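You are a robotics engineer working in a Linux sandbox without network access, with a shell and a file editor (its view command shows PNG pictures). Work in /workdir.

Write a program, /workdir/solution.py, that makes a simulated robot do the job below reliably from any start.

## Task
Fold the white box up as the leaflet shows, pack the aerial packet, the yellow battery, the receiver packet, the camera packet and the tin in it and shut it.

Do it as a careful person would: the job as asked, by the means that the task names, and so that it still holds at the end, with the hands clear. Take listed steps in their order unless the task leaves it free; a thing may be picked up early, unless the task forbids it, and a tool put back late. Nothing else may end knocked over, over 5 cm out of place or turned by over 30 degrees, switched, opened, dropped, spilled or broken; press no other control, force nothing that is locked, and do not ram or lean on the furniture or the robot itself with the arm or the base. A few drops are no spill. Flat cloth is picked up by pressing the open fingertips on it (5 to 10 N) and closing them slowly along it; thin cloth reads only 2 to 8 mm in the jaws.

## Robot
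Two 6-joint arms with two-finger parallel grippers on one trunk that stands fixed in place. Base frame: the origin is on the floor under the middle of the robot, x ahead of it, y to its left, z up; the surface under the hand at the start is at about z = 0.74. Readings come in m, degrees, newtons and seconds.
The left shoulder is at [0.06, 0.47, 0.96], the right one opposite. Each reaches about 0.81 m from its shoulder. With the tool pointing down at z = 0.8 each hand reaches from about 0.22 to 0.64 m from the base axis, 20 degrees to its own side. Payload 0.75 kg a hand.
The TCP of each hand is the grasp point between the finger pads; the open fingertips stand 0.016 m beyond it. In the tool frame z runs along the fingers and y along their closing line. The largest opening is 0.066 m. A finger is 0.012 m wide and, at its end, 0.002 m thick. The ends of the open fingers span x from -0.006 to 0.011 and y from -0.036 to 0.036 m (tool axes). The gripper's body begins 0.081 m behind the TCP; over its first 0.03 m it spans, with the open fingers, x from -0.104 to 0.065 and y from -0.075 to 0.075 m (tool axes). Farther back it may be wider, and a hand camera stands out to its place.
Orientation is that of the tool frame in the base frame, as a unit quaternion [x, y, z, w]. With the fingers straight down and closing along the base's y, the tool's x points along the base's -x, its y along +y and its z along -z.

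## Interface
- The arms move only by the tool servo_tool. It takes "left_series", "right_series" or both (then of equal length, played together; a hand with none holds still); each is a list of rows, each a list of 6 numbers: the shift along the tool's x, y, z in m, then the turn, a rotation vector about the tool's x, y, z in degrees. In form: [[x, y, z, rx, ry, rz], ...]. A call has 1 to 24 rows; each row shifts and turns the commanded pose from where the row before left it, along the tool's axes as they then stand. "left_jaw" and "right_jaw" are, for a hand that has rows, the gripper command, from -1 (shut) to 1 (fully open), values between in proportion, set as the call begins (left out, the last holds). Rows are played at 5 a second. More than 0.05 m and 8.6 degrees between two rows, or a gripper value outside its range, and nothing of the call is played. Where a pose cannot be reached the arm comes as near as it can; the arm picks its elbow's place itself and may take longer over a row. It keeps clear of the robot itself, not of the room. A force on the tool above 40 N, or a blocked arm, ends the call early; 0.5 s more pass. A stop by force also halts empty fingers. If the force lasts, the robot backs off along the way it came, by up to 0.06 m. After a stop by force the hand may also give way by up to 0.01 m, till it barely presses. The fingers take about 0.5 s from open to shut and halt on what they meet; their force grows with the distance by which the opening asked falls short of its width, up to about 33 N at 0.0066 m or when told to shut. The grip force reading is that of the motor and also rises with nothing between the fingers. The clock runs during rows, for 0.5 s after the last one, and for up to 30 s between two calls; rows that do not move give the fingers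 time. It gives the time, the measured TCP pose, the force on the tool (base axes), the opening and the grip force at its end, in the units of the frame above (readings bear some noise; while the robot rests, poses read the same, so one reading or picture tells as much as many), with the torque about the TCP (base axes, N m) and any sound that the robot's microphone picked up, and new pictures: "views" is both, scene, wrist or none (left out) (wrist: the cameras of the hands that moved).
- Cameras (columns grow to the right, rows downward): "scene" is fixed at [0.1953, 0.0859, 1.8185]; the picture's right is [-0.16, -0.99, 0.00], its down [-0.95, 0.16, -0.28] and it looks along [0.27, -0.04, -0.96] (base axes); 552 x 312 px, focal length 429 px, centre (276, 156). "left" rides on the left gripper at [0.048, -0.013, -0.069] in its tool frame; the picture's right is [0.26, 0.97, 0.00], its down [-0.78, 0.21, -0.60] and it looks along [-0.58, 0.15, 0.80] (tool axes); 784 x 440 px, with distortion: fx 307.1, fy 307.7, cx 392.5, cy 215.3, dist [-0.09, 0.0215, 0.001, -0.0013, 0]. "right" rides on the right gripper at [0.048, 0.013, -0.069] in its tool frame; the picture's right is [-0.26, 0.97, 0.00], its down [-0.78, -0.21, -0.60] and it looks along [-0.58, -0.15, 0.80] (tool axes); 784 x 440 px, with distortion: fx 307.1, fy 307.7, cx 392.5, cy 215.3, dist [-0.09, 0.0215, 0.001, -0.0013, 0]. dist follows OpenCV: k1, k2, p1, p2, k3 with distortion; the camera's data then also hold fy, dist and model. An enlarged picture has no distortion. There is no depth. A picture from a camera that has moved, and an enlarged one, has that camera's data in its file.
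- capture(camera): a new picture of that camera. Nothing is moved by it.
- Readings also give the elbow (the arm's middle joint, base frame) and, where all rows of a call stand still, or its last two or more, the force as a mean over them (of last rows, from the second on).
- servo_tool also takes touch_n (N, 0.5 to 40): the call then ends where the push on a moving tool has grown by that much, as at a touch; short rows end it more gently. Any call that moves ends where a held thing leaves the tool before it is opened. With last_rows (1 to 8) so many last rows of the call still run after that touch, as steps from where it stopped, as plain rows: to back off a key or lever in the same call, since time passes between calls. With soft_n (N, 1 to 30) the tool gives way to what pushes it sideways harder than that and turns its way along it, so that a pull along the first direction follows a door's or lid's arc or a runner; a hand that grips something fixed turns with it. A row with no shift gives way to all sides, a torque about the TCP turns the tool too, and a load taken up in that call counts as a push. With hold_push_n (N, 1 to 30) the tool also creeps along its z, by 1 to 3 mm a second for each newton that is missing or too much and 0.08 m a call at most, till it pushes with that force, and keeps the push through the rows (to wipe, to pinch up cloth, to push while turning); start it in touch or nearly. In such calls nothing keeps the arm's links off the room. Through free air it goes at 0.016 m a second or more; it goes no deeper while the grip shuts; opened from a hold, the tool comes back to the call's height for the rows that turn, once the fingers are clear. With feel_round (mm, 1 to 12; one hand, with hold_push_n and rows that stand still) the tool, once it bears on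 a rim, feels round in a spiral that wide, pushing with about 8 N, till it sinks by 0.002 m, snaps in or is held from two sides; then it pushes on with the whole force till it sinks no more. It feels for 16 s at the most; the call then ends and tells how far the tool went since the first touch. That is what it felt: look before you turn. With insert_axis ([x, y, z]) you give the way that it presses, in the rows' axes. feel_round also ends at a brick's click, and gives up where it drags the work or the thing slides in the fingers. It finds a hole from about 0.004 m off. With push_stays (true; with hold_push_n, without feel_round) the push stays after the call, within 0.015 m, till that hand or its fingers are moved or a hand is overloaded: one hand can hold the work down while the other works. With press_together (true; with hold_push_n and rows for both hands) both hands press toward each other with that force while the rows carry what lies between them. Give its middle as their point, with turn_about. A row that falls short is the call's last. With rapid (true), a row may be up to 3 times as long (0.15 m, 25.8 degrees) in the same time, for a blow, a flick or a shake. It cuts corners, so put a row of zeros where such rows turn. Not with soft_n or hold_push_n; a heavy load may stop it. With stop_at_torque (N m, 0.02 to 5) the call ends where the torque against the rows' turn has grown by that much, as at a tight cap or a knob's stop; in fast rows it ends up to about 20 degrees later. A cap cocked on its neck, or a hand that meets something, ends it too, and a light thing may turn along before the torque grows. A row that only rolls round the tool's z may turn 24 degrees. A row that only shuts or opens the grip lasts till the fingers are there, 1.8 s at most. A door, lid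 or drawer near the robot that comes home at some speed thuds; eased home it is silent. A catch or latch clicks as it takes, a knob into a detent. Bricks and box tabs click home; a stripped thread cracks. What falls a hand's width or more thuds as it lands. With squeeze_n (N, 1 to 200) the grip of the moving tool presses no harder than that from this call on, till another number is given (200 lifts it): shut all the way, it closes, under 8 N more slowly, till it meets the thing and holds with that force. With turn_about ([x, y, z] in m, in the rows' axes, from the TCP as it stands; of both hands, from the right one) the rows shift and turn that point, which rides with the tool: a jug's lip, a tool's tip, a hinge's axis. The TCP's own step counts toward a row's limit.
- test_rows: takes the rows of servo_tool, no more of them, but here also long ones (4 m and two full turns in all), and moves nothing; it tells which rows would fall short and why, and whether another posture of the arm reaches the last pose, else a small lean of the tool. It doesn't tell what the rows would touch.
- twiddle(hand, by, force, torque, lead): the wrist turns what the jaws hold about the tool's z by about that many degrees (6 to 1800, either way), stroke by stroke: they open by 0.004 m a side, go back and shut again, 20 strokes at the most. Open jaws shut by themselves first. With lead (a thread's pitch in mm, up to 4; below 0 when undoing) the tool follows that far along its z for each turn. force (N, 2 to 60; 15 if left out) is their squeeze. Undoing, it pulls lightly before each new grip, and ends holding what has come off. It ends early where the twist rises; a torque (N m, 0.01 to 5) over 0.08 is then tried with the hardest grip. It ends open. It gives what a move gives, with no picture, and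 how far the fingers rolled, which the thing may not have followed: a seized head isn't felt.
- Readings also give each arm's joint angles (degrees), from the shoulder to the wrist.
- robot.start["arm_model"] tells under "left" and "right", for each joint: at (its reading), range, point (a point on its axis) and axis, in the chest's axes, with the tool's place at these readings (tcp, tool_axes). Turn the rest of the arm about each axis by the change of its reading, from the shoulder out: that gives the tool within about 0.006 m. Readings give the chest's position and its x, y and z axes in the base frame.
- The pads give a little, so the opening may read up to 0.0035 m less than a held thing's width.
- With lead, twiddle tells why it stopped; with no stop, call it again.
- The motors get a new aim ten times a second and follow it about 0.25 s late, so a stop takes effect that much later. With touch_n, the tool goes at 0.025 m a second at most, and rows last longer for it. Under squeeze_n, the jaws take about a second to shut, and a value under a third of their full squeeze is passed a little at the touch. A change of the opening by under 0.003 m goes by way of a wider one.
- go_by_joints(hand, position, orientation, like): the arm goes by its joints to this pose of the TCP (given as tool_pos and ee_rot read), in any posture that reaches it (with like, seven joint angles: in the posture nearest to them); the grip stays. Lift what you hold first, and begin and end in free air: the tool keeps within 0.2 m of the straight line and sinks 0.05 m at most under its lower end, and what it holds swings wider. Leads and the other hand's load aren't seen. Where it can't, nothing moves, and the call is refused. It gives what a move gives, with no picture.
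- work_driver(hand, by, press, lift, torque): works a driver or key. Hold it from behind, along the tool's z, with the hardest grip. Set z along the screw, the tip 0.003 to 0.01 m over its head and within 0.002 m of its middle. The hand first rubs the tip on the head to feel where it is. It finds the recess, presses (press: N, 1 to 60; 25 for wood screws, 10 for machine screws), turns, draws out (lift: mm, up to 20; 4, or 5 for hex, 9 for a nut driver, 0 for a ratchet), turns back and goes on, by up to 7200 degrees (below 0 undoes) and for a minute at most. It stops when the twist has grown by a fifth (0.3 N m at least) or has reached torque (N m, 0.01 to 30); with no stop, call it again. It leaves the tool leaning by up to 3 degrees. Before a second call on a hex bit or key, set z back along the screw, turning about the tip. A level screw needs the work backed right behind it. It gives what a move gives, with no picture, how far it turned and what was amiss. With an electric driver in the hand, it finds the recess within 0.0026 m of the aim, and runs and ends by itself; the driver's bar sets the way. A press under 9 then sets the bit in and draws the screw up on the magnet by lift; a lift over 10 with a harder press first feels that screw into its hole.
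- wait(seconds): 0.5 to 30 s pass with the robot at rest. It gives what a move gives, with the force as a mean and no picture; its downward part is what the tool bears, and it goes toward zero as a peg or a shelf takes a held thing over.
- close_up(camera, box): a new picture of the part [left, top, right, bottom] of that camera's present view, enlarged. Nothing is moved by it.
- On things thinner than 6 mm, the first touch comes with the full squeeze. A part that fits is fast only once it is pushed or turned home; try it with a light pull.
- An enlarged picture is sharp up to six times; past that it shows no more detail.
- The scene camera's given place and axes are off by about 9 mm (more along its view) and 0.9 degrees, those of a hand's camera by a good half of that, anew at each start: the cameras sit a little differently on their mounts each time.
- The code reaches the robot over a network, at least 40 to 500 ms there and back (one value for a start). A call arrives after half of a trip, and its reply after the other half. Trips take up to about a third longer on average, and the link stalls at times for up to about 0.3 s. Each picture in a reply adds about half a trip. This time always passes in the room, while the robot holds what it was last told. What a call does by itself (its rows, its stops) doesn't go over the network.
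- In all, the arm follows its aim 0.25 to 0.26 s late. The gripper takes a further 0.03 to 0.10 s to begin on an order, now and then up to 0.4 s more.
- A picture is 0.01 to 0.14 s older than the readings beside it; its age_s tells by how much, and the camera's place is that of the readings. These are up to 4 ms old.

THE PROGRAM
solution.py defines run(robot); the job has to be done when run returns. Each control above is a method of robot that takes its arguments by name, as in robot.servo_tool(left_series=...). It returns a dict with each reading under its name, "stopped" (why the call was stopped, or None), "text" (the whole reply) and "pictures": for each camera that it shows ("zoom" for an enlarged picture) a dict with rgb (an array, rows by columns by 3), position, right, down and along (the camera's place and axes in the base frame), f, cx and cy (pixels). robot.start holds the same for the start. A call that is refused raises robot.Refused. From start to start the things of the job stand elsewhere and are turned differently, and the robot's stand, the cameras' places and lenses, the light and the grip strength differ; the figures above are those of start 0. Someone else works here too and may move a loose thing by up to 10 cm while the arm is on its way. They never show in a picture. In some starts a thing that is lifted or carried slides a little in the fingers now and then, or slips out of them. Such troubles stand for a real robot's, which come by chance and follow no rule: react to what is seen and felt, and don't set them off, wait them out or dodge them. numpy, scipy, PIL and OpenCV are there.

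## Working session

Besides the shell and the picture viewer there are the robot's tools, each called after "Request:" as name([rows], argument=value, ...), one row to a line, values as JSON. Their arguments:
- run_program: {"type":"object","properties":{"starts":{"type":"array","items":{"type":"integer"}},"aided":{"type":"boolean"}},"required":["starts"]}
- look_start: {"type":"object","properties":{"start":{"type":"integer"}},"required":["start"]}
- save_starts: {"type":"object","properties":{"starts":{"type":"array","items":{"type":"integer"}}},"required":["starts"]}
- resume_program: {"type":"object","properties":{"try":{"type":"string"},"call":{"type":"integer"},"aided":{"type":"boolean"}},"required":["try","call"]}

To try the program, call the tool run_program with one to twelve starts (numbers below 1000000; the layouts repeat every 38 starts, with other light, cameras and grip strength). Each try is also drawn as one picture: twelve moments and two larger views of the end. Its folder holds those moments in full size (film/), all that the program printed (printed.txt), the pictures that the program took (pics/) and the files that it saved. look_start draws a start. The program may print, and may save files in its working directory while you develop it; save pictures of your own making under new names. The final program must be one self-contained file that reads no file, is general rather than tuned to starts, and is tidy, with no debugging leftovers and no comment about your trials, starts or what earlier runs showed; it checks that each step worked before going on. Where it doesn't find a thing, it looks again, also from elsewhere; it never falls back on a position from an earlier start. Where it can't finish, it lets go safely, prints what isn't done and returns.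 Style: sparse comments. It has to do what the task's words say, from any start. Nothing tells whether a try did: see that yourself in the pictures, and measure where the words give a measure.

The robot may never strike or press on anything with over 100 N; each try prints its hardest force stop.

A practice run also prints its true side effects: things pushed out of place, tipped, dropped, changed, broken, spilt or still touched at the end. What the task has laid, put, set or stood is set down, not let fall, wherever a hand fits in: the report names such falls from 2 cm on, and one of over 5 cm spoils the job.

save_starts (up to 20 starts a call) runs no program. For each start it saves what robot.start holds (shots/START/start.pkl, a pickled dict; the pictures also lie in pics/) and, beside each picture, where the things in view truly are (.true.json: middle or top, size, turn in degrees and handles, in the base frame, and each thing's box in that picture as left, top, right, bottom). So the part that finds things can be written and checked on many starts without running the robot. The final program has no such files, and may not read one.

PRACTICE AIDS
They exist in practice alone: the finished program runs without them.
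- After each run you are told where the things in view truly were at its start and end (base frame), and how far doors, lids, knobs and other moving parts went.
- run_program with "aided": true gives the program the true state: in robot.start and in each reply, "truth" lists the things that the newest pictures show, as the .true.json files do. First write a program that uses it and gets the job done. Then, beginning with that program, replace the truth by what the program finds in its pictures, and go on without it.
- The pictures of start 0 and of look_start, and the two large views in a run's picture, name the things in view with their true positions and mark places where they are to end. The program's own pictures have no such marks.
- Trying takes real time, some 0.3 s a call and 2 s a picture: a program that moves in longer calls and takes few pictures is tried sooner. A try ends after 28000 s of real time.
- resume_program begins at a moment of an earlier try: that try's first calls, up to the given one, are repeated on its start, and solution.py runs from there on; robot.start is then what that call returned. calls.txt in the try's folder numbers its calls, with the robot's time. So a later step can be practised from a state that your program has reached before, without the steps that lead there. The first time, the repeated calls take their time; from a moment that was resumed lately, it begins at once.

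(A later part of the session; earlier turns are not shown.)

Request:
run_program(starts=[2,5,26,14,16,18,19,21,22,23,25,35], aided=true)

```text
start 2: the program ran to its end; ended at 2060 s after 1231 calls; force stops 0; side effects: none; picture: runs/062_start2/film.png
truly, at the start (base frame, m): white box middle [0.436, -0.075, 0.741], turned -3.0 degrees; aerial packet middle [0.511, 0.369, 0.751], turned 101.0 degrees; white box inside top [0.436, -0.073, 0.743], turned -3.0 degrees; receiver packet middle [0.297, 0.25, 0.75], turned 78.0 degrees; camera packet middle [0.614, 0.237, 0.751], turned -15.0 degrees; tin middle [0.29, -0.359, 0.751], turned -37.0 degrees; white box front wall middle [0.429, -0.181, 0.741], turned to -0.0 degrees (shut 90.0, open 0.0); white box wall top middle [0.428, -0.208, 0.741], turned to -0.0 degrees (shut 90.0, open 0.0); white box left front ear middle [0.304, -0.175, 0.741], turned to -0.0 degrees (shut 90.0, open 0.0); white box inner wall middle [0.426, -0.235, 0.741], turned to -0.0 degrees (shut 90.0, open 0.0); white box left side middle [0.31, -0.068, 0.741], turned to 0.0 degrees (shut 90.0, open 0.0); white box right front ear middle [0.555, -0.19, 0.741], turned to -0.0 degrees (shut 90.0, open 0.0); white box right side middle [0.561, -0.083, 0.741], turned to 0.0 degrees (shut 90.0, open 0.0); white box back wall middle [0.442, 0.03, 0.741], turned to -0.0 degrees (shut 90.0, open 0.0); white box left back ear middle [0.317, 0.037, 0.741], turned to 0.0 degrees (shut 90.0, open 0.0); white box left lid wing middle [0.333, 0.141, 0.741], turned to 0.0 degrees (shut 90.0, open 0.0)
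truly, at the end (base frame, m): white box middle [0.396, -0.079, 0.741], turned -5.0 degrees; white box inside top [0.397, -0.077, 0.743], turned -5.0 degrees; tin middle [0.457, -0.042, 0.754], turned 5.0 degrees; white box wall top middle [0.389, -0.157, 0.79], turned to 82.0 degrees (shut 90.0, open 0.0); white box front wall middle [0.389, -0.161, 0.766], turned to 89.5 degrees (shut 90.0, open 0.0); white box inner wall middle [0.389, -0.153, 0.767], turned to 97.1 degrees (shut 90.0, open 0.0); white box lid flap middle [0.39, -0.149, 0.763], turned to 86.0 degrees (shut 90.0, open 0.0); white box lid middle [0.397, -0.073, 0.786], turned to 93.9 degrees (shut 90.0, open 0.0); white box left side middle [0.295, -0.07, 0.766], turned to 89.6 degrees (shut 90.0, open 0.0); white box right lid wing middle [0.492, -0.084, 0.768], turned to 92.8 degrees (shut 90.0, open 0.0); white box right side middle [0.498, -0.089, 0.766], turned to 89.6 degrees (shut 90.0, open 0.0); white box back wall middle [0.404, 0.003, 0.766], turned to 88.6 degrees (shut 90.0, open 0.0); white box right back ear middle [0.478, -0.009, 0.766], turned to 91.1 degrees (shut 90.0, open 0.0); leaflet middle [0.745, -0.192, 0.873], turned -87.0 degrees
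truly, parts that move: white box front wall turns from 90 (shut) to 0 (open) degrees: -0 at the start, -0 to 90.7 on the way, 89.5 at the end; white box wall top turns from 90 (shut) to 0 (open) degrees: -0 at the start, -0.6 to 97.9 on the way, 82 at the end; white box left front ear turns from 90 (shut) to 0 (open) degrees: -0 at the start, -23.8 to 161.3 on the way, 89.6 at the end; white box inner wall turns from 90 (shut) to 0 (open) degrees: -0 at the start, -0.5 to 110.2 on the way, 97.1 at the end; white box left side turns from 90 (shut) to 0 (open) degrees: 0 at the start, 0 to 144.6 on the way, 89.6 at the end; white box right front ear turns from 90 (shut) to 0 (open) degrees: -0 at the start, -21.5 to 161.4 on the way, 89.6 at the end; white box right side turns from 90 (shut) to 0 (open) degrees: 0 at the start, 0 to 143.9 on the way, 89.6 at the end; white box back wall turns from 90 (shut) to 0 (open) degrees: -0 at the start, -0.1 to 90.6 on the way, 88.6 at the end
1230 DONE t=2058

start 5: the program ran to its end; ended at 1537 s after 1176 calls; force stops 6, the hardest at 55 N; side effects: none; picture: runs/062_start5/film.png
truly, at the start (base frame, m): white box middle [0.38, 0.049, 0.741], turned 0.0 degrees; aerial packet middle [0.41, 0.491, 0.751], turned 1.0 degrees; white box inside top [0.38, 0.051, 0.743], turned 0.0 degrees; yellow battery middle [0.355, -0.265, 0.75], turned 160.0 degrees; receiver packet middle [0.634, 0.43, 0.75], turned -98.0 degrees; camera packet middle [0.463, 0.415, 0.751], turned 157.0 degrees; tin middle [0.563, -0.208, 0.751], turned -25.0 degrees; white box lid flap middle [0.382, 0.352, 0.741], turned to 0.0 degrees (shut 90.0, open 0.0); white box right lid wing middle [0.497, 0.258, 0.741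], turned to 0.0 degrees (shut 90.0, open 0.0); white box lid middle [0.382, 0.256, 0.741], turned to 0.0 degrees (shut 90.0, open 0.0); white box left front ear middle [0.253, -0.057, 0.741], turned to -0.0 degrees (shut 90.0, open 0.0); white box left side middle [0.254, 0.051, 0.741], turned to 0.0 degrees (shut 90.0, open 0.0); white box front wall middle [0.379, -0.056, 0.741], turned to -0.0 degrees (shut 90.0, open 0.0); white box wall top middle [0.379, -0.084, 0.741], turned to -0.0 degrees (shut 90.0, open 0.0); white box inner wall middle [0.378, -0.111, 0.741], turned to -0.0 degrees (shut 90.0, open 0.0); white box right back ear middle [0.506, 0.154, 0.741], turned to 0.0 degrees (shut 90.0, open 0.0)
truly, at the end (base frame, m): white box middle [0.313, -0.118, 0.741], turned -28.0 degrees; aerial packet middle [0.312, -0.109, 0.754], turned -123.0 degrees; white box inside top [0.314, -0.116, 0.743], turned -28.0 degrees; yellow battery middle [0.383, -0.16, 0.753], turned -112.0 degrees; receiver packet middle [0.267, -0.118, 0.753], turned 63.0 degrees; camera packet middle [0.288, -0.06, 0.754], turned 64.0 degrees; tin middle [0.389, -0.102, 0.754], turned -11.0 degrees; white box wall top middle [0.276, -0.187, 0.79], turned to 80.6 degrees (shut 90.0, open 0.0); white box right side middle [0.403, -0.166, 0.766], turned to 88.6 degrees (shut 90.0, open 0.0); white box inner wall middle [0.278, -0.184, 0.767], turned to 98.5 degrees (shut 90.0, open 0.0); white box front wall middle [0.275, -0.19, 0.766], turned to 89.5 degrees (shut 90.0, open 0.0); white box lid flap middle [0.448, 0.136, 0.793], turned to 52.3 degrees (shut 90.0, open 0.0); white box left lid wing middle [0.324, 0.107, 0.777], turned to 91.1 degrees (shut 90.0, open 0.0); white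 box right back ear middle [0.423, -0.076, 0.766], turned to 67.4 degrees (shut 90.0, open 0.0); white box lid middle [0.409, 0.063, 0.758], turned to 12.7 degrees (shut 90.0, open 0.0); white box left side middle [0.223, -0.07, 0.766], turned to 88.7 degrees (shut 90.0, open 0.0)
truly, parts that move: white box lid flap turns from 90 (shut) to 0 (open) degrees: 0 at the start, -0.1 to 105.6 on the way, 52.3 at the end; white box right lid wing turns from 90 (shut) to 0 (open) degrees: 0 at the start, 0 to 160.4 on the way, 93.7 at the end; white box lid turns from 90 (shut) to 0 (open) degrees: 0 at the start, -0.4 to 56.1 on the way, 12.7 at the end; white box left front ear turns from 90 (shut) to 0 (open) degrees: -0 at the start, -24.8 to 163.5 on the way, 89.6 at the end; white box left side turns from 90 (shut) to 0 (open) degrees: 0 at the start, 0 to 145 on the way, 88.7 at the end; white box front wall turns from 90 (shut) to 0 (open) degrees: -0 at the start, -0 to 91.1 on the way, 89.5 at the end; white box wall top turns from 90 (shut) to 0 (open) degrees: -0 at the start, -0.7 to 98.4 on the way, 80.6 at the end; white box inner wall turns from 90 (shut) to 0 (open) degrees: -0 at the start, -0.5 to 111.6 on the way, 98.5 at the end
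1165   TRACK FAILED
1168   TRACK FAILED
1175 FAILED Trouble('it would not stay') ensure:1883 < lid:1936 < run:2099

start 26: the program ran to its end; ended at 1438 s after 1082 calls; force stops 0; side effects: none; picture: runs/062_start26/film.png
truly, at the start (base frame, m): white box middle [0.293, -0.151, 0.741], turned -22.0 degrees; aerial packet middle [0.472, 0.209, 0.751], turned 12.0 degrees; white box inside top [0.294, -0.149, 0.743], turned -22.0 degrees; yellow battery middle [0.441, -0.319, 0.75], turned -111.0 degrees; receiver packet middle [0.291, 0.215, 0.75], turned -5.0 degrees; camera packet middle [0.357, 0.326, 0.751], turned 90.0 degrees; tin middle [0.381, -0.508, 0.751], turned -109.0 degrees; white box lid middle [0.371, 0.04, 0.741], turned to 0.0 degrees (shut 90.0, open 0.0); white box left lid wing middle [0.265, 0.086, 0.741], turned to 0.0 degrees (shut 90.0, open 0.0); white box lid flap middle [0.407, 0.13, 0.741], turned to 0.0 degrees (shut 90.0, open 0.0); white box back wall middle [0.333, -0.053, 0.741], turned to -0.0 degrees (shut 90.0, open 0.0); white box left back ear middle [0.216, -0.006, 0.741], turned to 0.0 degrees (shut 90.0, open 0.0); white box right lid wing middle [0.479, 0.0, 0.741], turned to 0.0 degrees (shut 90.0, open 0.0); white box right front ear middle [0.37, -0.297, 0.741], turned to -0.0 degrees (shut 90.0, open 0.0); white box right back ear middle [0.449, -0.1, 0.741], turned to 0.0 degrees (shut 90.0, open 0.0); white box front wall middle [0.254, -0.249, 0.741], turned to -0.0 degrees (shut 90.0, open 0.0)
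truly, at the end (base frame, m): white box middle [0.405, -0.065, 0.741], turned -1.0 degrees; white box inside top [0.405, -0.063, 0.743], turned -1.0 degrees; tin middle [0.463, -0.026, 0.754], turned -24.0 degrees; white box wall top middle [0.404, -0.143, 0.79], turned to 79.9 degrees (shut 90.0, open 0.0); white box front wall middle [0.403, -0.147, 0.766], turned to 89.5 degrees (shut 90.0, open 0.0); white box inner wall middle [0.404, -0.139, 0.767], turned to 99.1 degrees (shut 90.0, open 0.0); white box lid flap middle [0.404, -0.135, 0.763], turned to 84.9 degrees (shut 90.0, open 0.0); white box lid middle [0.405, -0.058, 0.786], turned to 94.9 degrees (shut 90.0, open 0.0); white box left side middle [0.303, -0.063, 0.766], turned to 89.6 degrees (shut 90.0, open 0.0); white box left lid wing middle [0.309, -0.058, 0.768], turned to 92.1 degrees (shut 90.0, open 0.0); white box right lid wing middle [0.5, -0.062, 0.768], turned to 95.7 degrees (shut 90.0, open 0.0); white box right side middle [0.507, -0.067, 0.766], turned to 89.6 degrees (shut 90.0, open 0.0); leaflet middle [0.631, -0.156, 0.873], turned -87.0 degrees; white box back wall middle [0.407, 0.018, 0.766], turned to 87.6 degrees (shut 90.0, open 0.0); white box right back ear middle [0.481, 0.012, 0.766], turned to 89.8 degrees (shut 90.0, open 0.0); parcel middle [0.702, 0.38, 0.815], turned -86.0 degrees
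truly, parts that move: white box lid turns from 90 (shut) to 0 (open) degrees: 0 at the start, -0.3 to 94.9 on the way, 94.9 at the end; white box left lid wing turns from 90 (shut) to 0 (open) degrees: 0 at the start, 0 to 158.2 on the way, 92.1 at the end; white box lid flap turns from 90 (shut) to 0 (open) degrees: 0 at the start, -0.1 to 111.4 on the way, 84.9 at the end; white box back wall turns from 90 (shut) to 0 (open) degrees: -0 at the start, -0.1 to 90.6 on the way, 87.6 at the end; white box left back ear turns from 90 (shut) to 0 (open) degrees: 0 at the start, -20.7 to 162.3 on the way, 89.9 at the end; white box right lid wing turns from 90 (shut) to 0 (open) degrees: 0 at the start, 0 to 164.5 on the way, 95.7 at the end; white box right front ear turns from 90 (shut) to 0 (open) degrees: -0 at the start, -27.8 to 163.1 on the way, 89.6 at the end; white box right back ear turns from 90 (shut) to 0 (open) degrees: 0 at the start, -27.7 to 161.6 on the way, 89.8 at the end
1081 DONE t=1436

start 14: the program ran to its end; ended at 1617 s after 879 calls; force stops 0; side effects: none; picture: runs/062_start14/film.png
truly, at the start (base frame, m): white box middle [0.354, -0.11, 0.741], turned -1.0 degrees; aerial packet middle [0.597, 0.324, 0.751], turned 87.0 degrees; white box inside top [0.354, -0.108, 0.743], turned -1.0 degrees; yellow battery middle [0.652, -0.323, 0.75], turned 20.0 degrees; receiver packet middle [0.511, 0.414, 0.75], turned 103.0 degrees; camera packet middle [0.424, 0.319, 0.751], turned 170.0 degrees; tin middle [0.312, -0.41, 0.751], turned -15.0 degrees; white box lid middle [0.36, 0.096, 0.741], turned to 0.0 degrees (shut 90.0, open 0.0); white box lid flap middle [0.362, 0.192, 0.741], turned to 0.0 degrees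 (shut 90.0, open 0.0); white box left lid wing middle [0.244, 0.102, 0.741], turned to 0.0 degrees (shut 90.0, open 0.0); white box back wall middle [0.357, -0.004, 0.741], turned to -0.0 degrees (shut 90.0, open 0.0); white box left side middle [0.229, -0.107, 0.741], turned to 0.0 degrees (shut 90.0, open 0.0); white box right lid wing middle [0.475, 0.096, 0.741], turned to 0.0 degrees (shut 90.0, open 0.0); white box left back ear middle [0.232, -0.002, 0.741], turned to 0.0 degrees (shut 90.0, open 0.0); white box left front ear middle [0.226, -0.214, 0.741], turned to -0.0 degrees (shut 90.0, open 0.0); white box front wall middle [0.352, -0.216, 0.741], turned to -0.0 degrees (shut 90.0, open 0.0)
truly, at the end (base frame, m): white box middle [0.422, -0.066, 0.741], turned -2.0 degrees; white box inside top [0.422, -0.064, 0.743], turned -2.0 degrees; tin middle [0.479, -0.027, 0.754], turned 56.0 degrees; white box wall top middle [0.418, -0.145, 0.79], turned to 81.0 degrees (shut 90.0, open 0.0); white box front wall middle [0.418, -0.148, 0.766], turned to 89.5 degrees (shut 90.0, open 0.0); white box inner wall middle [0.419, -0.141, 0.767], turned to 98.0 degrees (shut 90.0, open 0.0); white box lid flap middle [0.419, -0.136, 0.763], turned to 85.2 degrees (shut 90.0, open 0.0); white box lid middle [0.422, -0.059, 0.786], turned to 94.6 degrees (shut 90.0, open 0.0); white box left side middle [0.32, -0.062, 0.766], turned to 89.6 degrees (shut 90.0, open 0.0); white box left lid wing middle [0.326, -0.058, 0.768], turned to 94.1 degrees (shut 90.0, open 0.0); white box right lid wing middle [0.517, -0.066, 0.768], turned to 95.6 degrees (shut 90.0, open 0.0); white box right side middle [0.523, -0.07, 0.766], turned to 89.6 degrees (shut 90.0, open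 0.0); white box back wall middle [0.425, 0.016, 0.766], turned to 87.9 degrees (shut 90.0, open 0.0); white box right back ear middle [0.5, 0.009, 0.766], turned to 90.0 degrees (shut 90.0, open 0.0); leaflet middle [0.722, -0.043, 0.873], turned -88.0 degrees
truly, parts that move: white box lid turns from 90 (shut) to 0 (open) degrees: 0 at the start, -0.2 to 94.6 on the way, 94.6 at the end; white box lid flap turns from 90 (shut) to 0 (open) degrees: 0 at the start, -0.1 to 110.9 on the way, 85.2 at the end; white box left lid wing turns from 90 (shut) to 0 (open) degrees: 0 at the start, 0 to 160.1 on the way, 94.1 at the end; white box back wall turns from 90 (shut) to 0 (open) degrees: -0 at the start, -0.1 to 90.6 on the way, 87.9 at the end; white box left side turns from 90 (shut) to 0 (open) degrees: 0 at the start, 0 to 144.5 on the way, 89.6 at the end; white box right lid wing turns from 90 (shut) to 0 (open) degrees: 0 at the start, 0 to 162.5 on the way, 95.6 at the end; white box left back ear turns from 90 (shut) to 0 (open) degrees: 0 at the start, -23.3 to 162.9 on the way, 90 at the end; white box left front ear turns from 90 (shut) to 0 (open) degrees: -0 at the start, -23.3 to 159.5 on the way, 89.6 at the end
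 878 DONE t=1615

start 16: the program ran to its end; ended at 1333 s after 956 calls; force stops 0; side effects: none; picture: runs/062_start16/film.png
truly, at the start (base frame, m): white box middle [0.396, -0.051, 0.741], turned -14.0 degrees; aerial packet middle [0.524, 0.417, 0.751], turned 151.0 degrees; white box inside top [0.397, -0.049, 0.743], turned -14.0 degrees; yellow battery middle [0.496, -0.289, 0.75], turned -36.0 degrees; receiver packet middle [0.35, 0.376, 0.75], turned -138.0 degrees; camera packet middle [0.606, 0.221, 0.751], turned -88.0 degrees; tin middle [0.493, -0.398, 0.751], turned -137.0 degrees; white box left lid wing middle [0.336, 0.181, 0.741], turned to 0.0 degrees (shut 90.0, open 0.0); white box front wall middle [0.37, -0.153, 0.741], turned to -0.0 degrees (shut 90.0, open 0.0); white box wall top middle [0.363, -0.18, 0.741], turned to -0.0 degrees (shut 90.0, open 0.0); white box left front ear middle [0.248, -0.124, 0.741], turned to -0.0 degrees (shut 90.0, open 0.0); white box inner wall middle [0.357, -0.206, 0.741], turned to -0.0 degrees (shut 90.0, open 0.0); white box lid middle [0.447, 0.149, 0.741], turned to 0.0 degrees (shut 90.0, open 0.0); white box lid flap middle [0.471, 0.242, 0.741], turned to 0.0 degrees (shut 90.0, open 0.0); white box left side middle [0.275, -0.019, 0.741], turned to 0.0 degrees (shut 90.0, open 0.0); white box left back ear middle [0.301, 0.082, 0.741], turned to 0.0 degrees (shut 90.0, open 0.0)
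truly, at the end (base frame, m): white box middle [0.414, -0.074, 0.741], turned -2.0 degrees; white box inside top [0.414, -0.072, 0.743], turned -2.0 degrees; tin middle [0.47, -0.036, 0.754], turned -61.0 degrees; white box wall top middle [0.411, -0.152, 0.79], turned to 80.1 degrees (shut 90.0, open 0.0); white box front wall middle [0.411, -0.156, 0.766], turned to 89.5 degrees (shut 90.0, open 0.0); white box inner wall middle [0.411, -0.148, 0.767], turned to 98.9 degrees (shut 90.0, open 0.0); white box lid flap middle [0.411, -0.144, 0.763], turned to 84.9 degrees (shut 90.0, open 0.0); white box lid middle [0.414, -0.067, 0.786], turned to 94.9 degrees (shut 90.0, open 0.0); white box left side middle [0.312, -0.07, 0.766], turned to 89.6 degrees (shut 90.0, open 0.0); white box right lid wing middle [0.51, -0.073, 0.768], turned to 92.5 degrees (shut 90.0, open 0.0); white box right side middle [0.515, -0.077, 0.766], turned to 89.6 degrees (shut 90.0, open 0.0); white box back wall middle [0.417, 0.009, 0.766], turned to 87.6 degrees (shut 90.0, open 0.0); white box right back ear middle [0.491, 0.002, 0.766], turned to 89.8 degrees (shut 90.0, open 0.0); leaflet middle [0.739, -0.126, 0.873], turned -82.0 degrees
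truly, parts that move: white box left lid wing turns from 90 (shut) to 0 (open) degrees: 0 at the start, 0 to 159.1 on the way, 92.8 at the end; white box front wall turns from 90 (shut) to 0 (open) degrees: -0 at the start, -0 to 90.7 on the way, 89.5 at the end; white box wall top turns from 90 (shut) to 0 (open) degrees: -0 at the start, -0.8 to 97.9 on the way, 80.1 at the end; white box left front ear turns from 90 (shut) to 0 (open) degrees: -0 at the start, -22.6 to 159.1 on the way, 89.6 at the end; white box inner wall turns from 90 (shut) to 0 (open) degrees: -0 at the start, -0.9 to 110.5 on the way, 98.9 at the end; white box lid turns from 90 (shut) to 0 (open) degrees: 0 at the start, -0.3 to 94.9 on the way, 94.9 at the end; white box lid flap turns from 90 (shut) to 0 (open) degrees: 0 at the start, -0.1 to 110 on the way, 84.9 at the end; white box left side turns from 90 (shut) to 0 (open) degrees: 0 at the start, 0 to 144.2 on the way, 89.6 at the end
 955 DONE t=1332

start 18: the program ran to its end; ended at 1361 s after 827 calls; force stops 0; side effects: none; picture: runs/062_start18/film.png
truly, at the start (base frame, m): white box middle [0.405, -0.149, 0.741], turned 3.0 degrees; aerial packet middle [0.607, 0.366, 0.751], turned -115.0 degrees; white box inside top [0.405, -0.147, 0.743], turned 3.0 degrees; yellow battery middle [0.558, -0.426, 0.75], turned 37.0 degrees; receiver packet middle [0.333, 0.219, 0.75], turned -92.0 degrees; camera packet middle [0.484, 0.286, 0.751], turned 39.0 degrees; tin middle [0.38, -0.396, 0.751], turned -25.0 degrees; white box lid middle [0.393, 0.057, 0.741], turned to 0.0 degrees (shut 90.0, open 0.0); white box left lid wing middle [0.277, 0.053, 0.741], turned to 0.0 degrees (shut 90.0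, open 0.0); white box lid flap middle [0.387, 0.153, 0.741], turned to 0.0 degrees (shut 90.0, open 0.0); white box back wall middle [0.399, -0.043, 0.741], turned to -0.0 degrees (shut 90.0, open 0.0); white box left back ear middle [0.274, -0.051, 0.741], turned to 0.0 degrees (shut 90.0, open 0.0); white box right lid wing middle [0.508, 0.067, 0.741], turned to 0.0 degrees (shut 90.0, open 0.0); white box left side middle [0.28, -0.156, 0.741], turned to 0.0 degrees (shut 90.0, open 0.0); white box left front ear middle [0.286, -0.263, 0.741], turned to -0.0 degrees (shut 90.0, open 0.0); white box right back ear middle [0.524, -0.036, 0.741], turned to 0.0 degrees (shut 90.0, open 0.0)
truly, at the end (base frame, m): white box middle [0.403, -0.064, 0.741], turned 4.0 degrees; aerial packet middle [0.607, 0.366, 0.751], turned -115.0 degrees; white box inside top [0.403, -0.062, 0.743], turned 4.0 degrees; yellow battery middle [0.558, -0.426, 0.75], turned 37.0 degrees; receiver packet middle [0.337, 0.342, 0.75], turned 11.0 degrees; tin middle [0.38, -0.396, 0.751], turned -25.0 degrees; white box wall top middle [0.41, -0.176, 0.783], turned to 30.1 degrees (shut 90.0, open 0.0); white box inner wall middle [0.409, -0.154, 0.795], turned to 76.1 degrees (shut 90.0, open 0.0); white box lid flap middle [0.384, 0.238, 0.742], turned to 0.0 degrees (shut 90.0, open 0.0); white box left front ear middle [0.334, -0.148, 0.768], turned to 88.1 degrees (shut 90.0, open 0.0); white box front wall middle [0.409, -0.161, 0.76], turned to 51.7 degrees (shut 90.0, open 0.0); white box lid middle [0.39, 0.142, 0.742], turned to -0.0 degrees (shut 90.0, open 0.0); white box right front ear middle [0.482, -0.14, 0.767], turned to 85.6 degrees (shut 90.0, open 0.0); white box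 left lid wing middle [0.274, 0.137, 0.742], turned to 0.0 degrees (shut 90.0, open 0.0); white box left side middle [0.3, -0.071, 0.766], turned to 85.7 degrees (shut 90.0, open 0.0); white box right lid wing middle [0.505, 0.152, 0.742], turned to 0.0 degrees (shut 90.0, open 0.0)
truly, parts that move: white box lid turns from 90 (shut) to 0 (open) degrees: 0 at the start, -0.3 to 0 on the way, -0 at the end; white box left lid wing turns from 90 (shut) to 0 (open) degrees: 0 at the start, 0 to 0.1 on the way, 0 at the end; white box lid flap turns from 90 (shut) to 0 (open) degrees: 0 at the start, -0.1 to 0 on the way, 0 at the end; white box back wall turns from 90 (shut) to 0 (open) degrees: -0 at the start, -0 to 1.8 on the way, 0 at the end; white box left back ear turns from 90 (shut) to 0 (open) degrees: 0 at the start, -19.6 to 163 on the way, 87.3 at the end; white box right lid wing turns from 90 (shut) to 0 (open) degrees: 0 at the start, 0 to 0.1 on the way, 0 at the end; white box left side turns from 90 (shut) to 0 (open) degrees: 0 at the start, 0 to 143.1 on the way, 85.7 at the end; white box left front ear turns from 90 (shut) to 0 (open) degrees: -0 at the start, -19.7 to 161.2 on the way, 88.1 at the end
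 823 FAILED Trouble('it would not stay') ensure:1883 < front:1918 < run:2099

start 19: the program ran to its end; ended at 1255 s after 921 calls; force stops 0; side effects: none; picture: runs/062_start19/film.png
truly, at the start (base frame, m): white box middle [0.477, -0.048, 0.741], turned 7.0 degrees; aerial packet middle [0.477, 0.356, 0.751], turned 109.0 degrees; white box inside top [0.477, -0.047, 0.743], turned 7.0 degrees; yellow battery middle [0.334, -0.288, 0.75], turned 142.0 degrees; receiver packet middle [0.305, 0.3, 0.75], turned -109.0 degrees; camera packet middle [0.355, 0.369, 0.751], turned -8.0 degrees; tin middle [0.449, -0.318, 0.751], turned 95.0 degrees; white box left lid wing middle [0.339, 0.146, 0.741], turned to 0.0 degrees (shut 90.0, open 0.0); white box lid middle [0.454, 0.156, 0.741], turned to 0.0 degrees (shut 90.0, open 0.0); white box lid flap middle [0.443, 0.252, 0.741], turned to 0.0 degrees (shut 90.0, open 0.0); white box left front ear middle [0.365, -0.17, 0.741], turned to -0.0 degrees (shut 90.0, open 0.0); white box left back ear middle [0.341, 0.042, 0.741], turned to 0.0 degrees (shut 90.0, open 0.0); white box left side middle [0.353, -0.063, 0.741], turned to 0.0 degrees (shut 90.0, open 0.0); white box back wall middle [0.465, 0.057, 0.741], turned to -0.0 degrees (shut 90.0, open 0.0); white box right lid wing middle [0.568, 0.173, 0.741], turned to 0.0 degrees (shut 90.0, open 0.0); white box front wall middle [0.49, -0.154, 0.741], turned to -0.0 degrees (shut 90.0, open 0.0)
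truly, at the end (base frame, m): white box middle [0.407, -0.071, 0.741], turned -4.0 degrees; white box inside top [0.407, -0.069, 0.743], turned -4.0 degrees; tin middle [0.464, -0.031, 0.754], turned 133.0 degrees; white box wall top middle [0.402, -0.149, 0.79], turned to 81.8 degrees (shut 90.0, open 0.0); white box front wall middle [0.402, -0.152, 0.766], turned to 89.5 degrees (shut 90.0, open 0.0); white box inner wall middle [0.402, -0.145, 0.767], turned to 97.3 degrees (shut 90.0, open 0.0); white box lid flap middle [0.402, -0.141, 0.763], turned to 85.1 degrees (shut 90.0, open 0.0); white box lid middle [0.407, -0.064, 0.786], turned to 94.7 degrees (shut 90.0, open 0.0); white box left side middle [0.305, -0.064, 0.766], turned to 89.6 degrees (shut 90.0, open 0.0); white box left lid wing middle [0.311, -0.06, 0.768], turned to 92.6 degrees (shut 90.0, open 0.0); white box right lid wing middle [0.503, -0.072, 0.768], turned to 92.0 degrees (shut 90.0, open 0.0); white box right side middle [0.508, -0.077, 0.766], turned to 89.6 degrees (shut 90.0, open 0.0); white box back wall middle [0.412, 0.012, 0.766], turned to 87.7 degrees (shut 90.0, open 0.0); white box right back ear middle [0.486, 0.003, 0.766], turned to 90.0 degrees (shut 90.0, open 0.0); leaflet middle [0.744, -0.057, 0.873], turned -88.0 degrees
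truly, parts that move: white box left lid wing turns from 90 (shut) to 0 (open) degrees: 0 at the start, 0 to 159 on the way, 92.6 at the end; white box lid turns from 90 (shut) to 0 (open) degrees: 0 at the start, -0.3 to 94.7 on the way, 94.7 at the end; white box lid flap turns from 90 (shut) to 0 (open) degrees: 0 at the start, -0.1 to 111.2 on the way, 85.1 at the end; white box left front ear turns from 90 (shut) to 0 (open) degrees: -0 at the start, -22 to 162 on the way, 89.6 at the end; white box left back ear turns from 90 (shut) to 0 (open) degrees: 0 at the start, -22 to 162.4 on the way, 90 at the end; white box left side turns from 90 (shut) to 0 (open) degrees: 0 at the start, 0 to 143.8 on the way, 89.6 at the end; white box back wall turns from 90 (shut) to 0 (open) degrees: -0 at the start, -0.1 to 90.6 on the way, 87.7 at the end; white box right lid wing turns from 90 (shut) to 0 (open) degrees: 0 at the start, 0 to 157.9 on the way, 92 at the end
 920 DONE t=1253

start 21: the program ran to its end; ended at 1194 s after 797 calls; force stops 0; side effects: none; picture: runs/062_start21/film.png
truly, at the start (base frame, m): white box middle [0.442, -0.114, 0.741], turned -9.0 degrees; aerial packet middle [0.587, 0.349, 0.751], turned -151.0 degrees; white box inside top [0.443, -0.113, 0.743], turned -9.0 degrees; yellow battery middle [0.593, -0.285, 0.75], turned 48.0 degrees; receiver packet middle [0.397, 0.428, 0.75], turned -46.0 degrees; camera packet middle [0.442, 0.329, 0.751], turned 27.0 degrees; tin middle [0.473, -0.446, 0.751], turned -165.0 degrees; white box front wall middle [0.426, -0.219, 0.741], turned to -0.0 degrees (shut 90.0, open 0.0); white box wall top middle [0.422, -0.246, 0.741], turned to -0.0 degrees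 (shut 90.0, open 0.0); white box left front ear middle [0.302, -0.201, 0.741], turned to -0.0 degrees (shut 90.0, open 0.0); white box inner wall middle [0.418, -0.273, 0.741], turned to -0.0 degrees (shut 90.0, open 0.0); white box left side middle [0.318, -0.095, 0.741], turned to 0.0 degrees (shut 90.0, open 0.0); white box right front ear middle [0.55, -0.24, 0.741], turned to -0.0 degrees (shut 90.0, open 0.0); white box back wall middle [0.459, -0.01, 0.741], turned to -0.0 degrees (shut 90.0, open 0.0); white box right side middle [0.567, -0.134, 0.741], turned to 0.0 degrees (shut 90.0, open 0.0); white box left back ear middle [0.335, 0.009, 0.741], turned to 0.0 degrees (shut 90.0, open 0.0)
truly, at the end (base frame, m): white box middle [0.412, -0.064, 0.741], turned -1.0 degrees; white box inside top [0.412, -0.062, 0.743], turned -1.0 degrees; tin middle [0.47, -0.025, 0.754], turned -77.0 degrees; white box wall top middle [0.41, -0.143, 0.79], turned to 81.3 degrees (shut 90.0, open 0.0); white box front wall middle [0.41, -0.146, 0.766], turned to 89.5 degrees (shut 90.0, open 0.0); white box inner wall middle [0.41, -0.139, 0.767], turned to 97.8 degrees (shut 90.0, open 0.0); white box lid flap middle [0.41, -0.134, 0.763], turned to 85.0 degrees (shut 90.0, open 0.0); white box lid middle [0.412, -0.057, 0.786], turned to 94.7 degrees (shut 90.0, open 0.0); white box left side middle [0.31, -0.062, 0.766], turned to 89.6 degrees (shut 90.0, open 0.0); white box left lid wing middle [0.316, -0.057, 0.768], turned to 92.6 degrees (shut 90.0, open 0.0); white box right lid wing middle [0.508, -0.062, 0.768], turned to 92.8 degrees (shut 90.0, open 0.0); white box right side middle [0.513, -0.066, 0.766], turned to 89.6 degrees (shut 90.0, open 0.0);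 white box back wall middle [0.414, 0.018, 0.766], turned to 87.7 degrees (shut 90.0, open 0.0); white box right back ear middle [0.488, 0.012, 0.766], turned to 89.9 degrees (shut 90.0, open 0.0)
truly, parts that move: white box front wall turns from 90 (shut) to 0 (open) degrees: -0 at the start, -0.1 to 91.6 on the way, 89.5 at the end; white box wall top turns from 90 (shut) to 0 (open) degrees: -0 at the start, -0.8 to 98.6 on the way, 81.3 at the end; white box left front ear turns from 90 (shut) to 0 (open) degrees: -0 at the start, -24.4 to 161.7 on the way, 89.6 at the end; white box inner wall turns from 90 (shut) to 0 (open) degrees: -0 at the start, -0.9 to 109.5 on the way, 97.8 at the end; white box left side turns from 90 (shut) to 0 (open) degrees: 0 at the start, -0.2 to 144.9 on the way, 89.6 at the end; white box right front ear turns from 90 (shut) to 0 (open) degrees: -0 at the start, -24.8 to 162 on the way, 89.6 at the end; white box back wall turns from 90 (shut) to 0 (open) degrees: -0 at the start, -0.1 to 90.5 on the way, 87.7 at the end; white box right side turns from 90 (shut) to 0 (open) degrees: 0 at the start, 0 to 145.1 on the way, 89.6 at the end
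 796 DONE t=1192

start 22: the program ran to its end; ended at 1603 s after 912 calls; force stops 2, the hardest at 40 N; side effects: spares box front is still touched; picture: runs/062_start22/film.png
truly, at the start (base frame, m): white box middle [0.426, -0.058, 0.741], turned 3.0 degrees; aerial packet middle [0.44, 0.466, 0.751], turned 49.0 degrees; white box inside top [0.426, -0.056, 0.743], turned 3.0 degrees; yellow battery middle [0.415, -0.302, 0.75], turned 79.0 degrees; receiver packet middle [0.337, 0.324, 0.75], turned -170.0 degrees; camera packet middle [0.58, 0.454, 0.751], turned 113.0 degrees; tin middle [0.341, -0.291, 0.751], turned -51.0 degrees; white box lid flap middle [0.411, 0.244, 0.741], turned to 0.0 degrees (shut 90.0, open 0.0); white box left side middle [0.301, -0.064, 0.741], turned to 0.0 degrees (shut 90.0, open 0.0); white box left front ear middle [0.306, -0.171, 0.741], turned to -0.0 degrees (shut 90.0, open 0.0); white box lid middle [0.416, 0.148, 0.741], turned to 0.0 degrees (shut 90.0, open 0.0); white box front wall middle [0.431, -0.163, 0.741], turned to -0.0 degrees (shut 90.0, open 0.0); white box right lid wing middle [0.531, 0.157, 0.741], turned to 0.0 degrees (shut 90.0, open 0.0); white box wall top middle [0.433, -0.191, 0.741], turned to -0.0 degrees (shut 90.0, open 0.0); white box left back ear middle [0.295, 0.041, 0.741], turned to 0.0 degrees (shut 90.0, open 0.0); white box inner wall middle [0.434, -0.218, 0.741], turned to -0.0 degrees (shut 90.0, open 0.0)
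truly, at the end (base frame, m): white box middle [0.301, -0.07, 0.741], turned -22.0 degrees; aerial packet middle [0.298, -0.067, 0.754], turned -112.0 degrees; white box inside top [0.301, -0.068, 0.743], turned -22.0 degrees; yellow battery middle [0.35, -0.113, 0.753], turned 64.0 degrees; receiver packet middle [0.244, -0.077, 0.753], turned 72.0 degrees; camera packet middle [0.269, -0.017, 0.754], turned 70.0 degrees; tin middle [0.369, -0.056, 0.754], turned -59.0 degrees; white box lid flap middle [0.407, 0.196, 0.79], turned to 59.1 degrees (shut 90.0, open 0.0); white box left lid wing middle [0.288, 0.156, 0.775], turned to 95.4 degrees (shut 90.0, open 0.0); white box wall top middle [0.271, -0.142, 0.79], turned to 80.6 degrees (shut 90.0, open 0.0); white box front wall middle [0.27, -0.145, 0.766], turned to 89.5 degrees (shut 90.0, open 0.0); white box inner wall middle [0.273, -0.139, 0.767], turned to 98.5 degrees (shut 90.0, open 0.0); white box lid middle [0.377, 0.12, 0.756], turned to 11.2 degrees (shut 90.0, open 0.0); white box right side middle [0.394, -0.107, 0.766], turned to 91.6 degrees (shut 90.0, open 0.0); white box right lid wing middle [0.466, 0.084, 0.775], turned to 93.9 degrees (shut 90.0, open 0.0); white box right back ear middle [0.399, -0.023, 0.765], turned to 86.1 degrees (shut 90.0, open 0.0)
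truly, parts that move: white box lid flap turns from 90 (shut) to 0 (open) degrees: 0 at the start, -0.1 to 111.8 on the way, 59.1 at the end; white box left side turns from 90 (shut) to 0 (open) degrees: 0 at the start, 0 to 143.6 on the way, 88.7 at the end; white box left front ear turns from 90 (shut) to 0 (open) degrees: -0 at the start, -21 to 161 on the way, 89.6 at the end; white box lid turns from 90 (shut) to 0 (open) degrees: 0 at the start, -0.3 to 57 on the way, 11.2 at the end; white box front wall turns from 90 (shut) to 0 (open) degrees: -0 at the start, -0.1 to 91.9 on the way, 89.5 at the end; white box right lid wing turns from 90 (shut) to 0 (open) degrees: 0 at the start, 0 to 159.9 on the way, 93.9 at the end; white box wall top turns from 90 (shut) to 0 (open) degrees: -0 at the start, -0.1 to 98 on the way, 80.6 at the end; white box left back ear turns from 90 (shut) to 0 (open) degrees: 0 at the start, -21 to 162.3 on the way, 88.8 at the end
 864   TRACK FAILED
 879   TRACK FAILED
 901   TRACK FAILED
 904   TRACK FAILED
 911 FAILED Trouble('it would not stay') ensure:1883 < lid:1936 < run:2099

start 23: the program ran to its end; ended at 1237 s after 815 calls; force stops 0; side effects: none; picture: runs/062_start23/film.png
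truly, at the start (base frame, m): white box middle [0.395, -0.097, 0.741], turned 20.0 degrees; aerial packet middle [0.363, 0.392, 0.751], turned -121.0 degrees; white box inside top [0.394, -0.096, 0.743], turned 20.0 degrees; yellow battery middle [0.504, -0.402, 0.75], turned -18.0 degrees; receiver packet middle [0.474, 0.401, 0.75], turned -124.0 degrees; camera packet middle [0.475, 0.215, 0.751], turned 150.0 degrees; tin middle [0.509, -0.321, 0.751], turned 105.0 degrees; white box lid flap middle [0.291, 0.187, 0.741], turned to 0.0 degrees (shut 90.0, open 0.0); white box lid middle [0.324, 0.096, 0.741], turned to -0.0 degrees (shut 90.0, open 0.0); white box left side middle [0.277, -0.14, 0.741], turned to 0.0 degrees (shut 90.0, open 0.0); white box right lid wing middle [0.432, 0.139, 0.741], turned to 0.0 degrees (shut 90.0, open 0.0); white box left front ear middle [0.314, -0.241, 0.741], turned to -0.0 degrees (shut 90.0, open 0.0); white box left lid wing middle [0.215, 0.06, 0.741], turned to 0.0 degrees (shut 90.0, open 0.0); white box back wall middle [0.358, 0.002, 0.741], turned to -0.0 degrees (shut 90.0, open 0.0); white box front wall middle [0.431, -0.197, 0.741], turned to -0.0 degrees (shut 90.0, open 0.0); white box left back ear middle [0.241, -0.041, 0.741], turned to 0.0 degrees (shut 90.0, open 0.0)
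truly, at the end (base frame, m): white box middle [0.416, -0.063, 0.741], turned -2.0 degrees; white box inside top [0.416, -0.062, 0.743], turned -2.0 degrees; tin middle [0.471, -0.026, 0.754], turned 171.0 degrees; white box wall top middle [0.413, -0.142, 0.79], turned to 80.4 degrees (shut 90.0, open 0.0); white box front wall middle [0.413, -0.145, 0.766], turned to 89.5 degrees (shut 90.0, open 0.0); white box inner wall middle [0.413, -0.138, 0.767], turned to 98.6 degrees (shut 90.0, open 0.0); white box lid flap middle [0.414, -0.134, 0.763], turned to 85.2 degrees (shut 90.0, open 0.0); white box lid middle [0.416, -0.057, 0.786], turned to 94.5 degrees (shut 90.0, open 0.0); white box left side middle [0.314, -0.06, 0.766], turned to 89.6 degrees (shut 90.0, open 0.0); white box left lid wing middle [0.319, -0.056, 0.768], turned to 90.9 degrees (shut 90.0, open 0.0); white box right lid wing middle [0.511, -0.062, 0.768], turned to 94.6 degrees (shut 90.0, open 0.0); white box right side middle [0.517, -0.066, 0.766], turned to 89.6 degrees (shut 90.0, open 0.0); white box back wall middle [0.418, 0.019, 0.766], turned to 87.8 degrees (shut 90.0, open 0.0); white box right back ear middle [0.493, 0.013, 0.766], turned to 89.4 degrees (shut 90.0, open 0.0); leaflet middle [0.717, -0.085, 0.873], turned -93.0 degrees
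truly, parts that move: white box lid flap turns from 90 (shut) to 0 (open) degrees: 0 at the start, -0.1 to 110.3 on the way, 85.2 at the end; white box lid turns from 90 (shut) to 0 (open) degrees: -0 at the start, -0.3 to 94.5 on the way, 94.5 at the end; white box left side turns from 90 (shut) to 0 (open) degrees: 0 at the start, 0 to 144.6 on the way, 89.6 at the end; white box right lid wing turns from 90 (shut) to 0 (open) degrees: 0 at the start, 0 to 161.4 on the way, 94.6 at the end; white box left front ear turns from 90 (shut) to 0 (open) degrees: -0 at the start, -23.6 to 160.3 on the way, 89.6 at the end; white box left lid wing turns from 90 (shut) to 0 (open) degrees: 0 at the start, 0 to 155.5 on the way, 90.9 at the end; white box back wall turns from 90 (shut) to 0 (open) degrees: -0 at the start, -0.1 to 90.6 on the way, 87.8 at the end; white box front wall turns from 90 (shut) to 0 (open) degrees: -0 at the start, -0 to 90.8 on the way, 89.5 at the end
 814 DONE t=1235

start 25: the program ran to its end; ended at 1528 s after 983 calls; force stops 0; side effects: none; picture: runs/062_start25/film.png
truly, at the start (base frame, m): white box middle [0.394, -0.149, 0.741], turned 11.0 degrees; aerial packet middle [0.532, 0.182, 0.751], turned 180.0 degrees; white box inside top [0.394, -0.148, 0.743], turned 11.0 degrees; yellow battery middle [0.641, -0.454, 0.75], turned -63.0 degrees; receiver packet middle [0.409, 0.45, 0.75], turned 130.0 degrees; camera packet middle [0.351, 0.328, 0.751], turned 93.0 degrees; tin middle [0.339, -0.416, 0.751], turned 147.0 degrees; white box lid middle [0.355, 0.053, 0.741], turned to 0.0 degrees (shut 90.0, open 0.0); white box left front ear middle [0.291, -0.279, 0.741], turned to -0.0 degrees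 (shut 90.0, open 0.0); white box front wall middle [0.414, -0.253, 0.741], turned to -0.0 degrees (shut 90.0, open 0.0); white box wall top middle [0.419, -0.28, 0.741], turned to -0.0 degrees (shut 90.0, open 0.0); white box left side middle [0.271, -0.173, 0.741], turned to 0.0 degrees (shut 90.0, open 0.0); white box lid flap middle [0.337, 0.147, 0.741], turned to 0.0 degrees (shut 90.0, open 0.0); white box inner wall middle [0.425, -0.307, 0.741], turned to -0.0 degrees (shut 90.0, open 0.0); white box left lid wing middle [0.241, 0.034, 0.741], turned to 0.0 degrees (shut 90.0, open 0.0); white box right lid wing middle [0.468, 0.078, 0.741], turned to 0.0 degrees (shut 90.0, open 0.0)
truly, at the end (base frame, m): white box middle [0.402, -0.07, 0.741], turned -3.0 degrees; white box inside top [0.402, -0.069, 0.743], turned -3.0 degrees; tin middle [0.459, -0.029, 0.754], turned -137.0 degrees; white box wall top middle [0.398, -0.149, 0.79], turned to 81.4 degrees (shut 90.0, open 0.0); white box front wall middle [0.398, -0.152, 0.766], turned to 89.5 degrees (shut 90.0, open 0.0); white box inner wall middle [0.399, -0.145, 0.767], turned to 97.8 degrees (shut 90.0, open 0.0); white box lid flap middle [0.399, -0.14, 0.763], turned to 84.6 degrees (shut 90.0, open 0.0); white box lid middle [0.402, -0.063, 0.786], turned to 94.9 degrees (shut 90.0, open 0.0); white box left side middle [0.3, -0.066, 0.766], turned to 89.6 degrees (shut 90.0, open 0.0); white box right lid wing middle [0.498, -0.07, 0.768], turned to 91.8 degrees (shut 90.0, open 0.0); white box right side middle [0.503, -0.075, 0.766], turned to 89.6 degrees (shut 90.0, open 0.0); white box back wall middle [0.406, 0.012, 0.766], turned to 87.6 degrees (shut 90.0, open 0.0); white box right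 back ear middle [0.48, 0.005, 0.766], turned to 89.8 degrees (shut 90.0, open 0.0); leaflet middle [0.72, -0.089, 0.873], turned -85.0 degrees; parcel middle [0.743, 0.38, 0.815], turned -86.0 degrees
truly, parts that move: white box lid turns from 90 (shut) to 0 (open) degrees: 0 at the start, -0.3 to 94.9 on the way, 94.9 at the end; white box left front ear turns from 90 (shut) to 0 (open) degrees: -0 at the start, -23 to 161 on the way, 89.6 at the end; white box front wall turns from 90 (shut) to 0 (open) degrees: -0 at the start, -0 to 90.9 on the way, 89.5 at the end; white box wall top turns from 90 (shut) to 0 (open) degrees: -0 at the start, -0.7 to 97.7 on the way, 81.4 at the end; white box left side turns from 90 (shut) to 0 (open) degrees: 0 at the start, 0 to 144.4 on the way, 89.6 at the end; white box lid flap turns from 90 (shut) to 0 (open) degrees: 0 at the start, -0.2 to 111 on the way, 84.6 at the end; white box inner wall turns from 90 (shut) to 0 (open) degrees: -0 at the start, -0.6 to 109.8 on the way, 97.8 at the end; white box left lid wing turns from 90 (shut) to 0 (open) degrees: 0 at the start, 0 to 160.1 on the way, 93.4 at the end
 982 DONE t=1526

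start 35: the program ran to its end; ended at 1541 s after 932 calls; force stops 0; side effects: none; picture: runs/062_start35/film.png
truly, at the start (base frame, m): white box middle [0.465, -0.08, 0.741], turned 31.0 degrees; aerial packet middle [0.566, 0.279, 0.751], turned 104.0 degrees; white box inside top [0.464, -0.079, 0.743], turned 31.0 degrees; yellow battery middle [0.396, -0.515, 0.75], turned 80.0 degrees; receiver packet middle [0.675, 0.311, 0.75], turned 136.0 degrees; camera packet middle [0.389, 0.299, 0.751], turned -97.0 degrees; tin middle [0.436, -0.361, 0.751], turned -48.0 degrees; white box left side middle [0.357, -0.145, 0.741], turned to 0.0 degrees (shut 90.0, open 0.0); white box left lid wing middle [0.258, 0.04, 0.741], turned to 0.0 degrees (shut 90.0, open 0.0); white box lid middle [0.359, 0.097, 0.741], turned to -0.0 degrees (shut 90.0, open 0.0); white box left front ear middle [0.412, -0.237, 0.741], turned to -0.0 degrees (shut 90.0, open 0.0); white box lid flap middle [0.31, 0.179, 0.741], turned to 0.0 degrees (shut 90.0, open 0.0); white box left back ear middle [0.303, -0.054, 0.741], turned to 0.0 degrees (shut 90.0, open 0.0); white box back wall middle [0.41, 0.011, 0.741], turned to -0.0 degrees (shut 90.0, open 0.0); white box right lid wing middle [0.457, 0.159, 0.741], turned to 0.0 degrees (shut 90.0, open 0.0); white box front wall middle [0.519, -0.171, 0.741], turned to -0.0 degrees (shut 90.0, open 0.0)
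truly, at the end (base frame, m): white box middle [0.414, -0.066, 0.741], turned -5.0 degrees; white box inside top [0.414, -0.065, 0.743], turned -5.0 degrees; tin middle [0.471, -0.031, 0.754], turned -4.0 degrees; white box wall top middle [0.407, -0.145, 0.79], turned to 82.3 degrees (shut 90.0, open 0.0); white box front wall middle [0.407, -0.148, 0.766], turned to 89.5 degrees (shut 90.0, open 0.0); white box inner wall middle [0.408, -0.141, 0.767], turned to 96.7 degrees (shut 90.0, open 0.0); white box lid flap middle [0.408, -0.136, 0.763], turned to 85.1 degrees (shut 90.0, open 0.0); white box lid middle [0.414, -0.059, 0.786], turned to 94.6 degrees (shut 90.0, open 0.0); white box left side middle [0.312, -0.058, 0.766], turned to 89.6 degrees (shut 90.0, open 0.0); white box right lid wing middle [0.51, -0.069, 0.768], turned to 92.1 degrees (shut 90.0, open 0.0); white box right side middle [0.515, -0.074, 0.766], turned to 89.6 degrees (shut 90.0, open 0.0); white box back wall middle [0.42, 0.016, 0.766], turned to 87.8 degrees (shut 90.0, open 0.0); white box right back ear middle [0.494, 0.006, 0.766], turned to 90.1 degrees (shut 90.0, open 0.0)
truly, parts that move: white box left side turns from 90 (shut) to 0 (open) degrees: 0 at the start, -0.1 to 140.3 on the way, 89.6 at the end; white box left lid wing turns from 90 (shut) to 0 (open) degrees: 0 at the start, -0.1 to 153.7 on the way, 89.8 at the end; white box lid turns from 90 (shut) to 0 (open) degrees: -0 at the start, -0.3 to 94.6 on the way, 94.6 at the end; white box left front ear turns from 90 (shut) to 0 (open) degrees: -0 at the start, -12 to 160.8 on the way, 89.6 at the end; white box lid flap turns from 90 (shut) to 0 (open) degrees: 0 at the start, -0.1 to 110.6 on the way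, 85.1 at the end; white box left back ear turns from 90 (shut) to 0 (open) degrees: 0 at the start, -12 to 165 on the way, 90.1 at the end; white box back wall turns from 90 (shut) to 0 (open) degrees: -0 at the start, -0.1 to 90.6 on the way, 87.8 at the end; white box right lid wing turns from 90 (shut) to 0 (open) degrees: 0 at the start, 0 to 157.7 on the way, 92.1 at the end
 931 DONE t=1538
```

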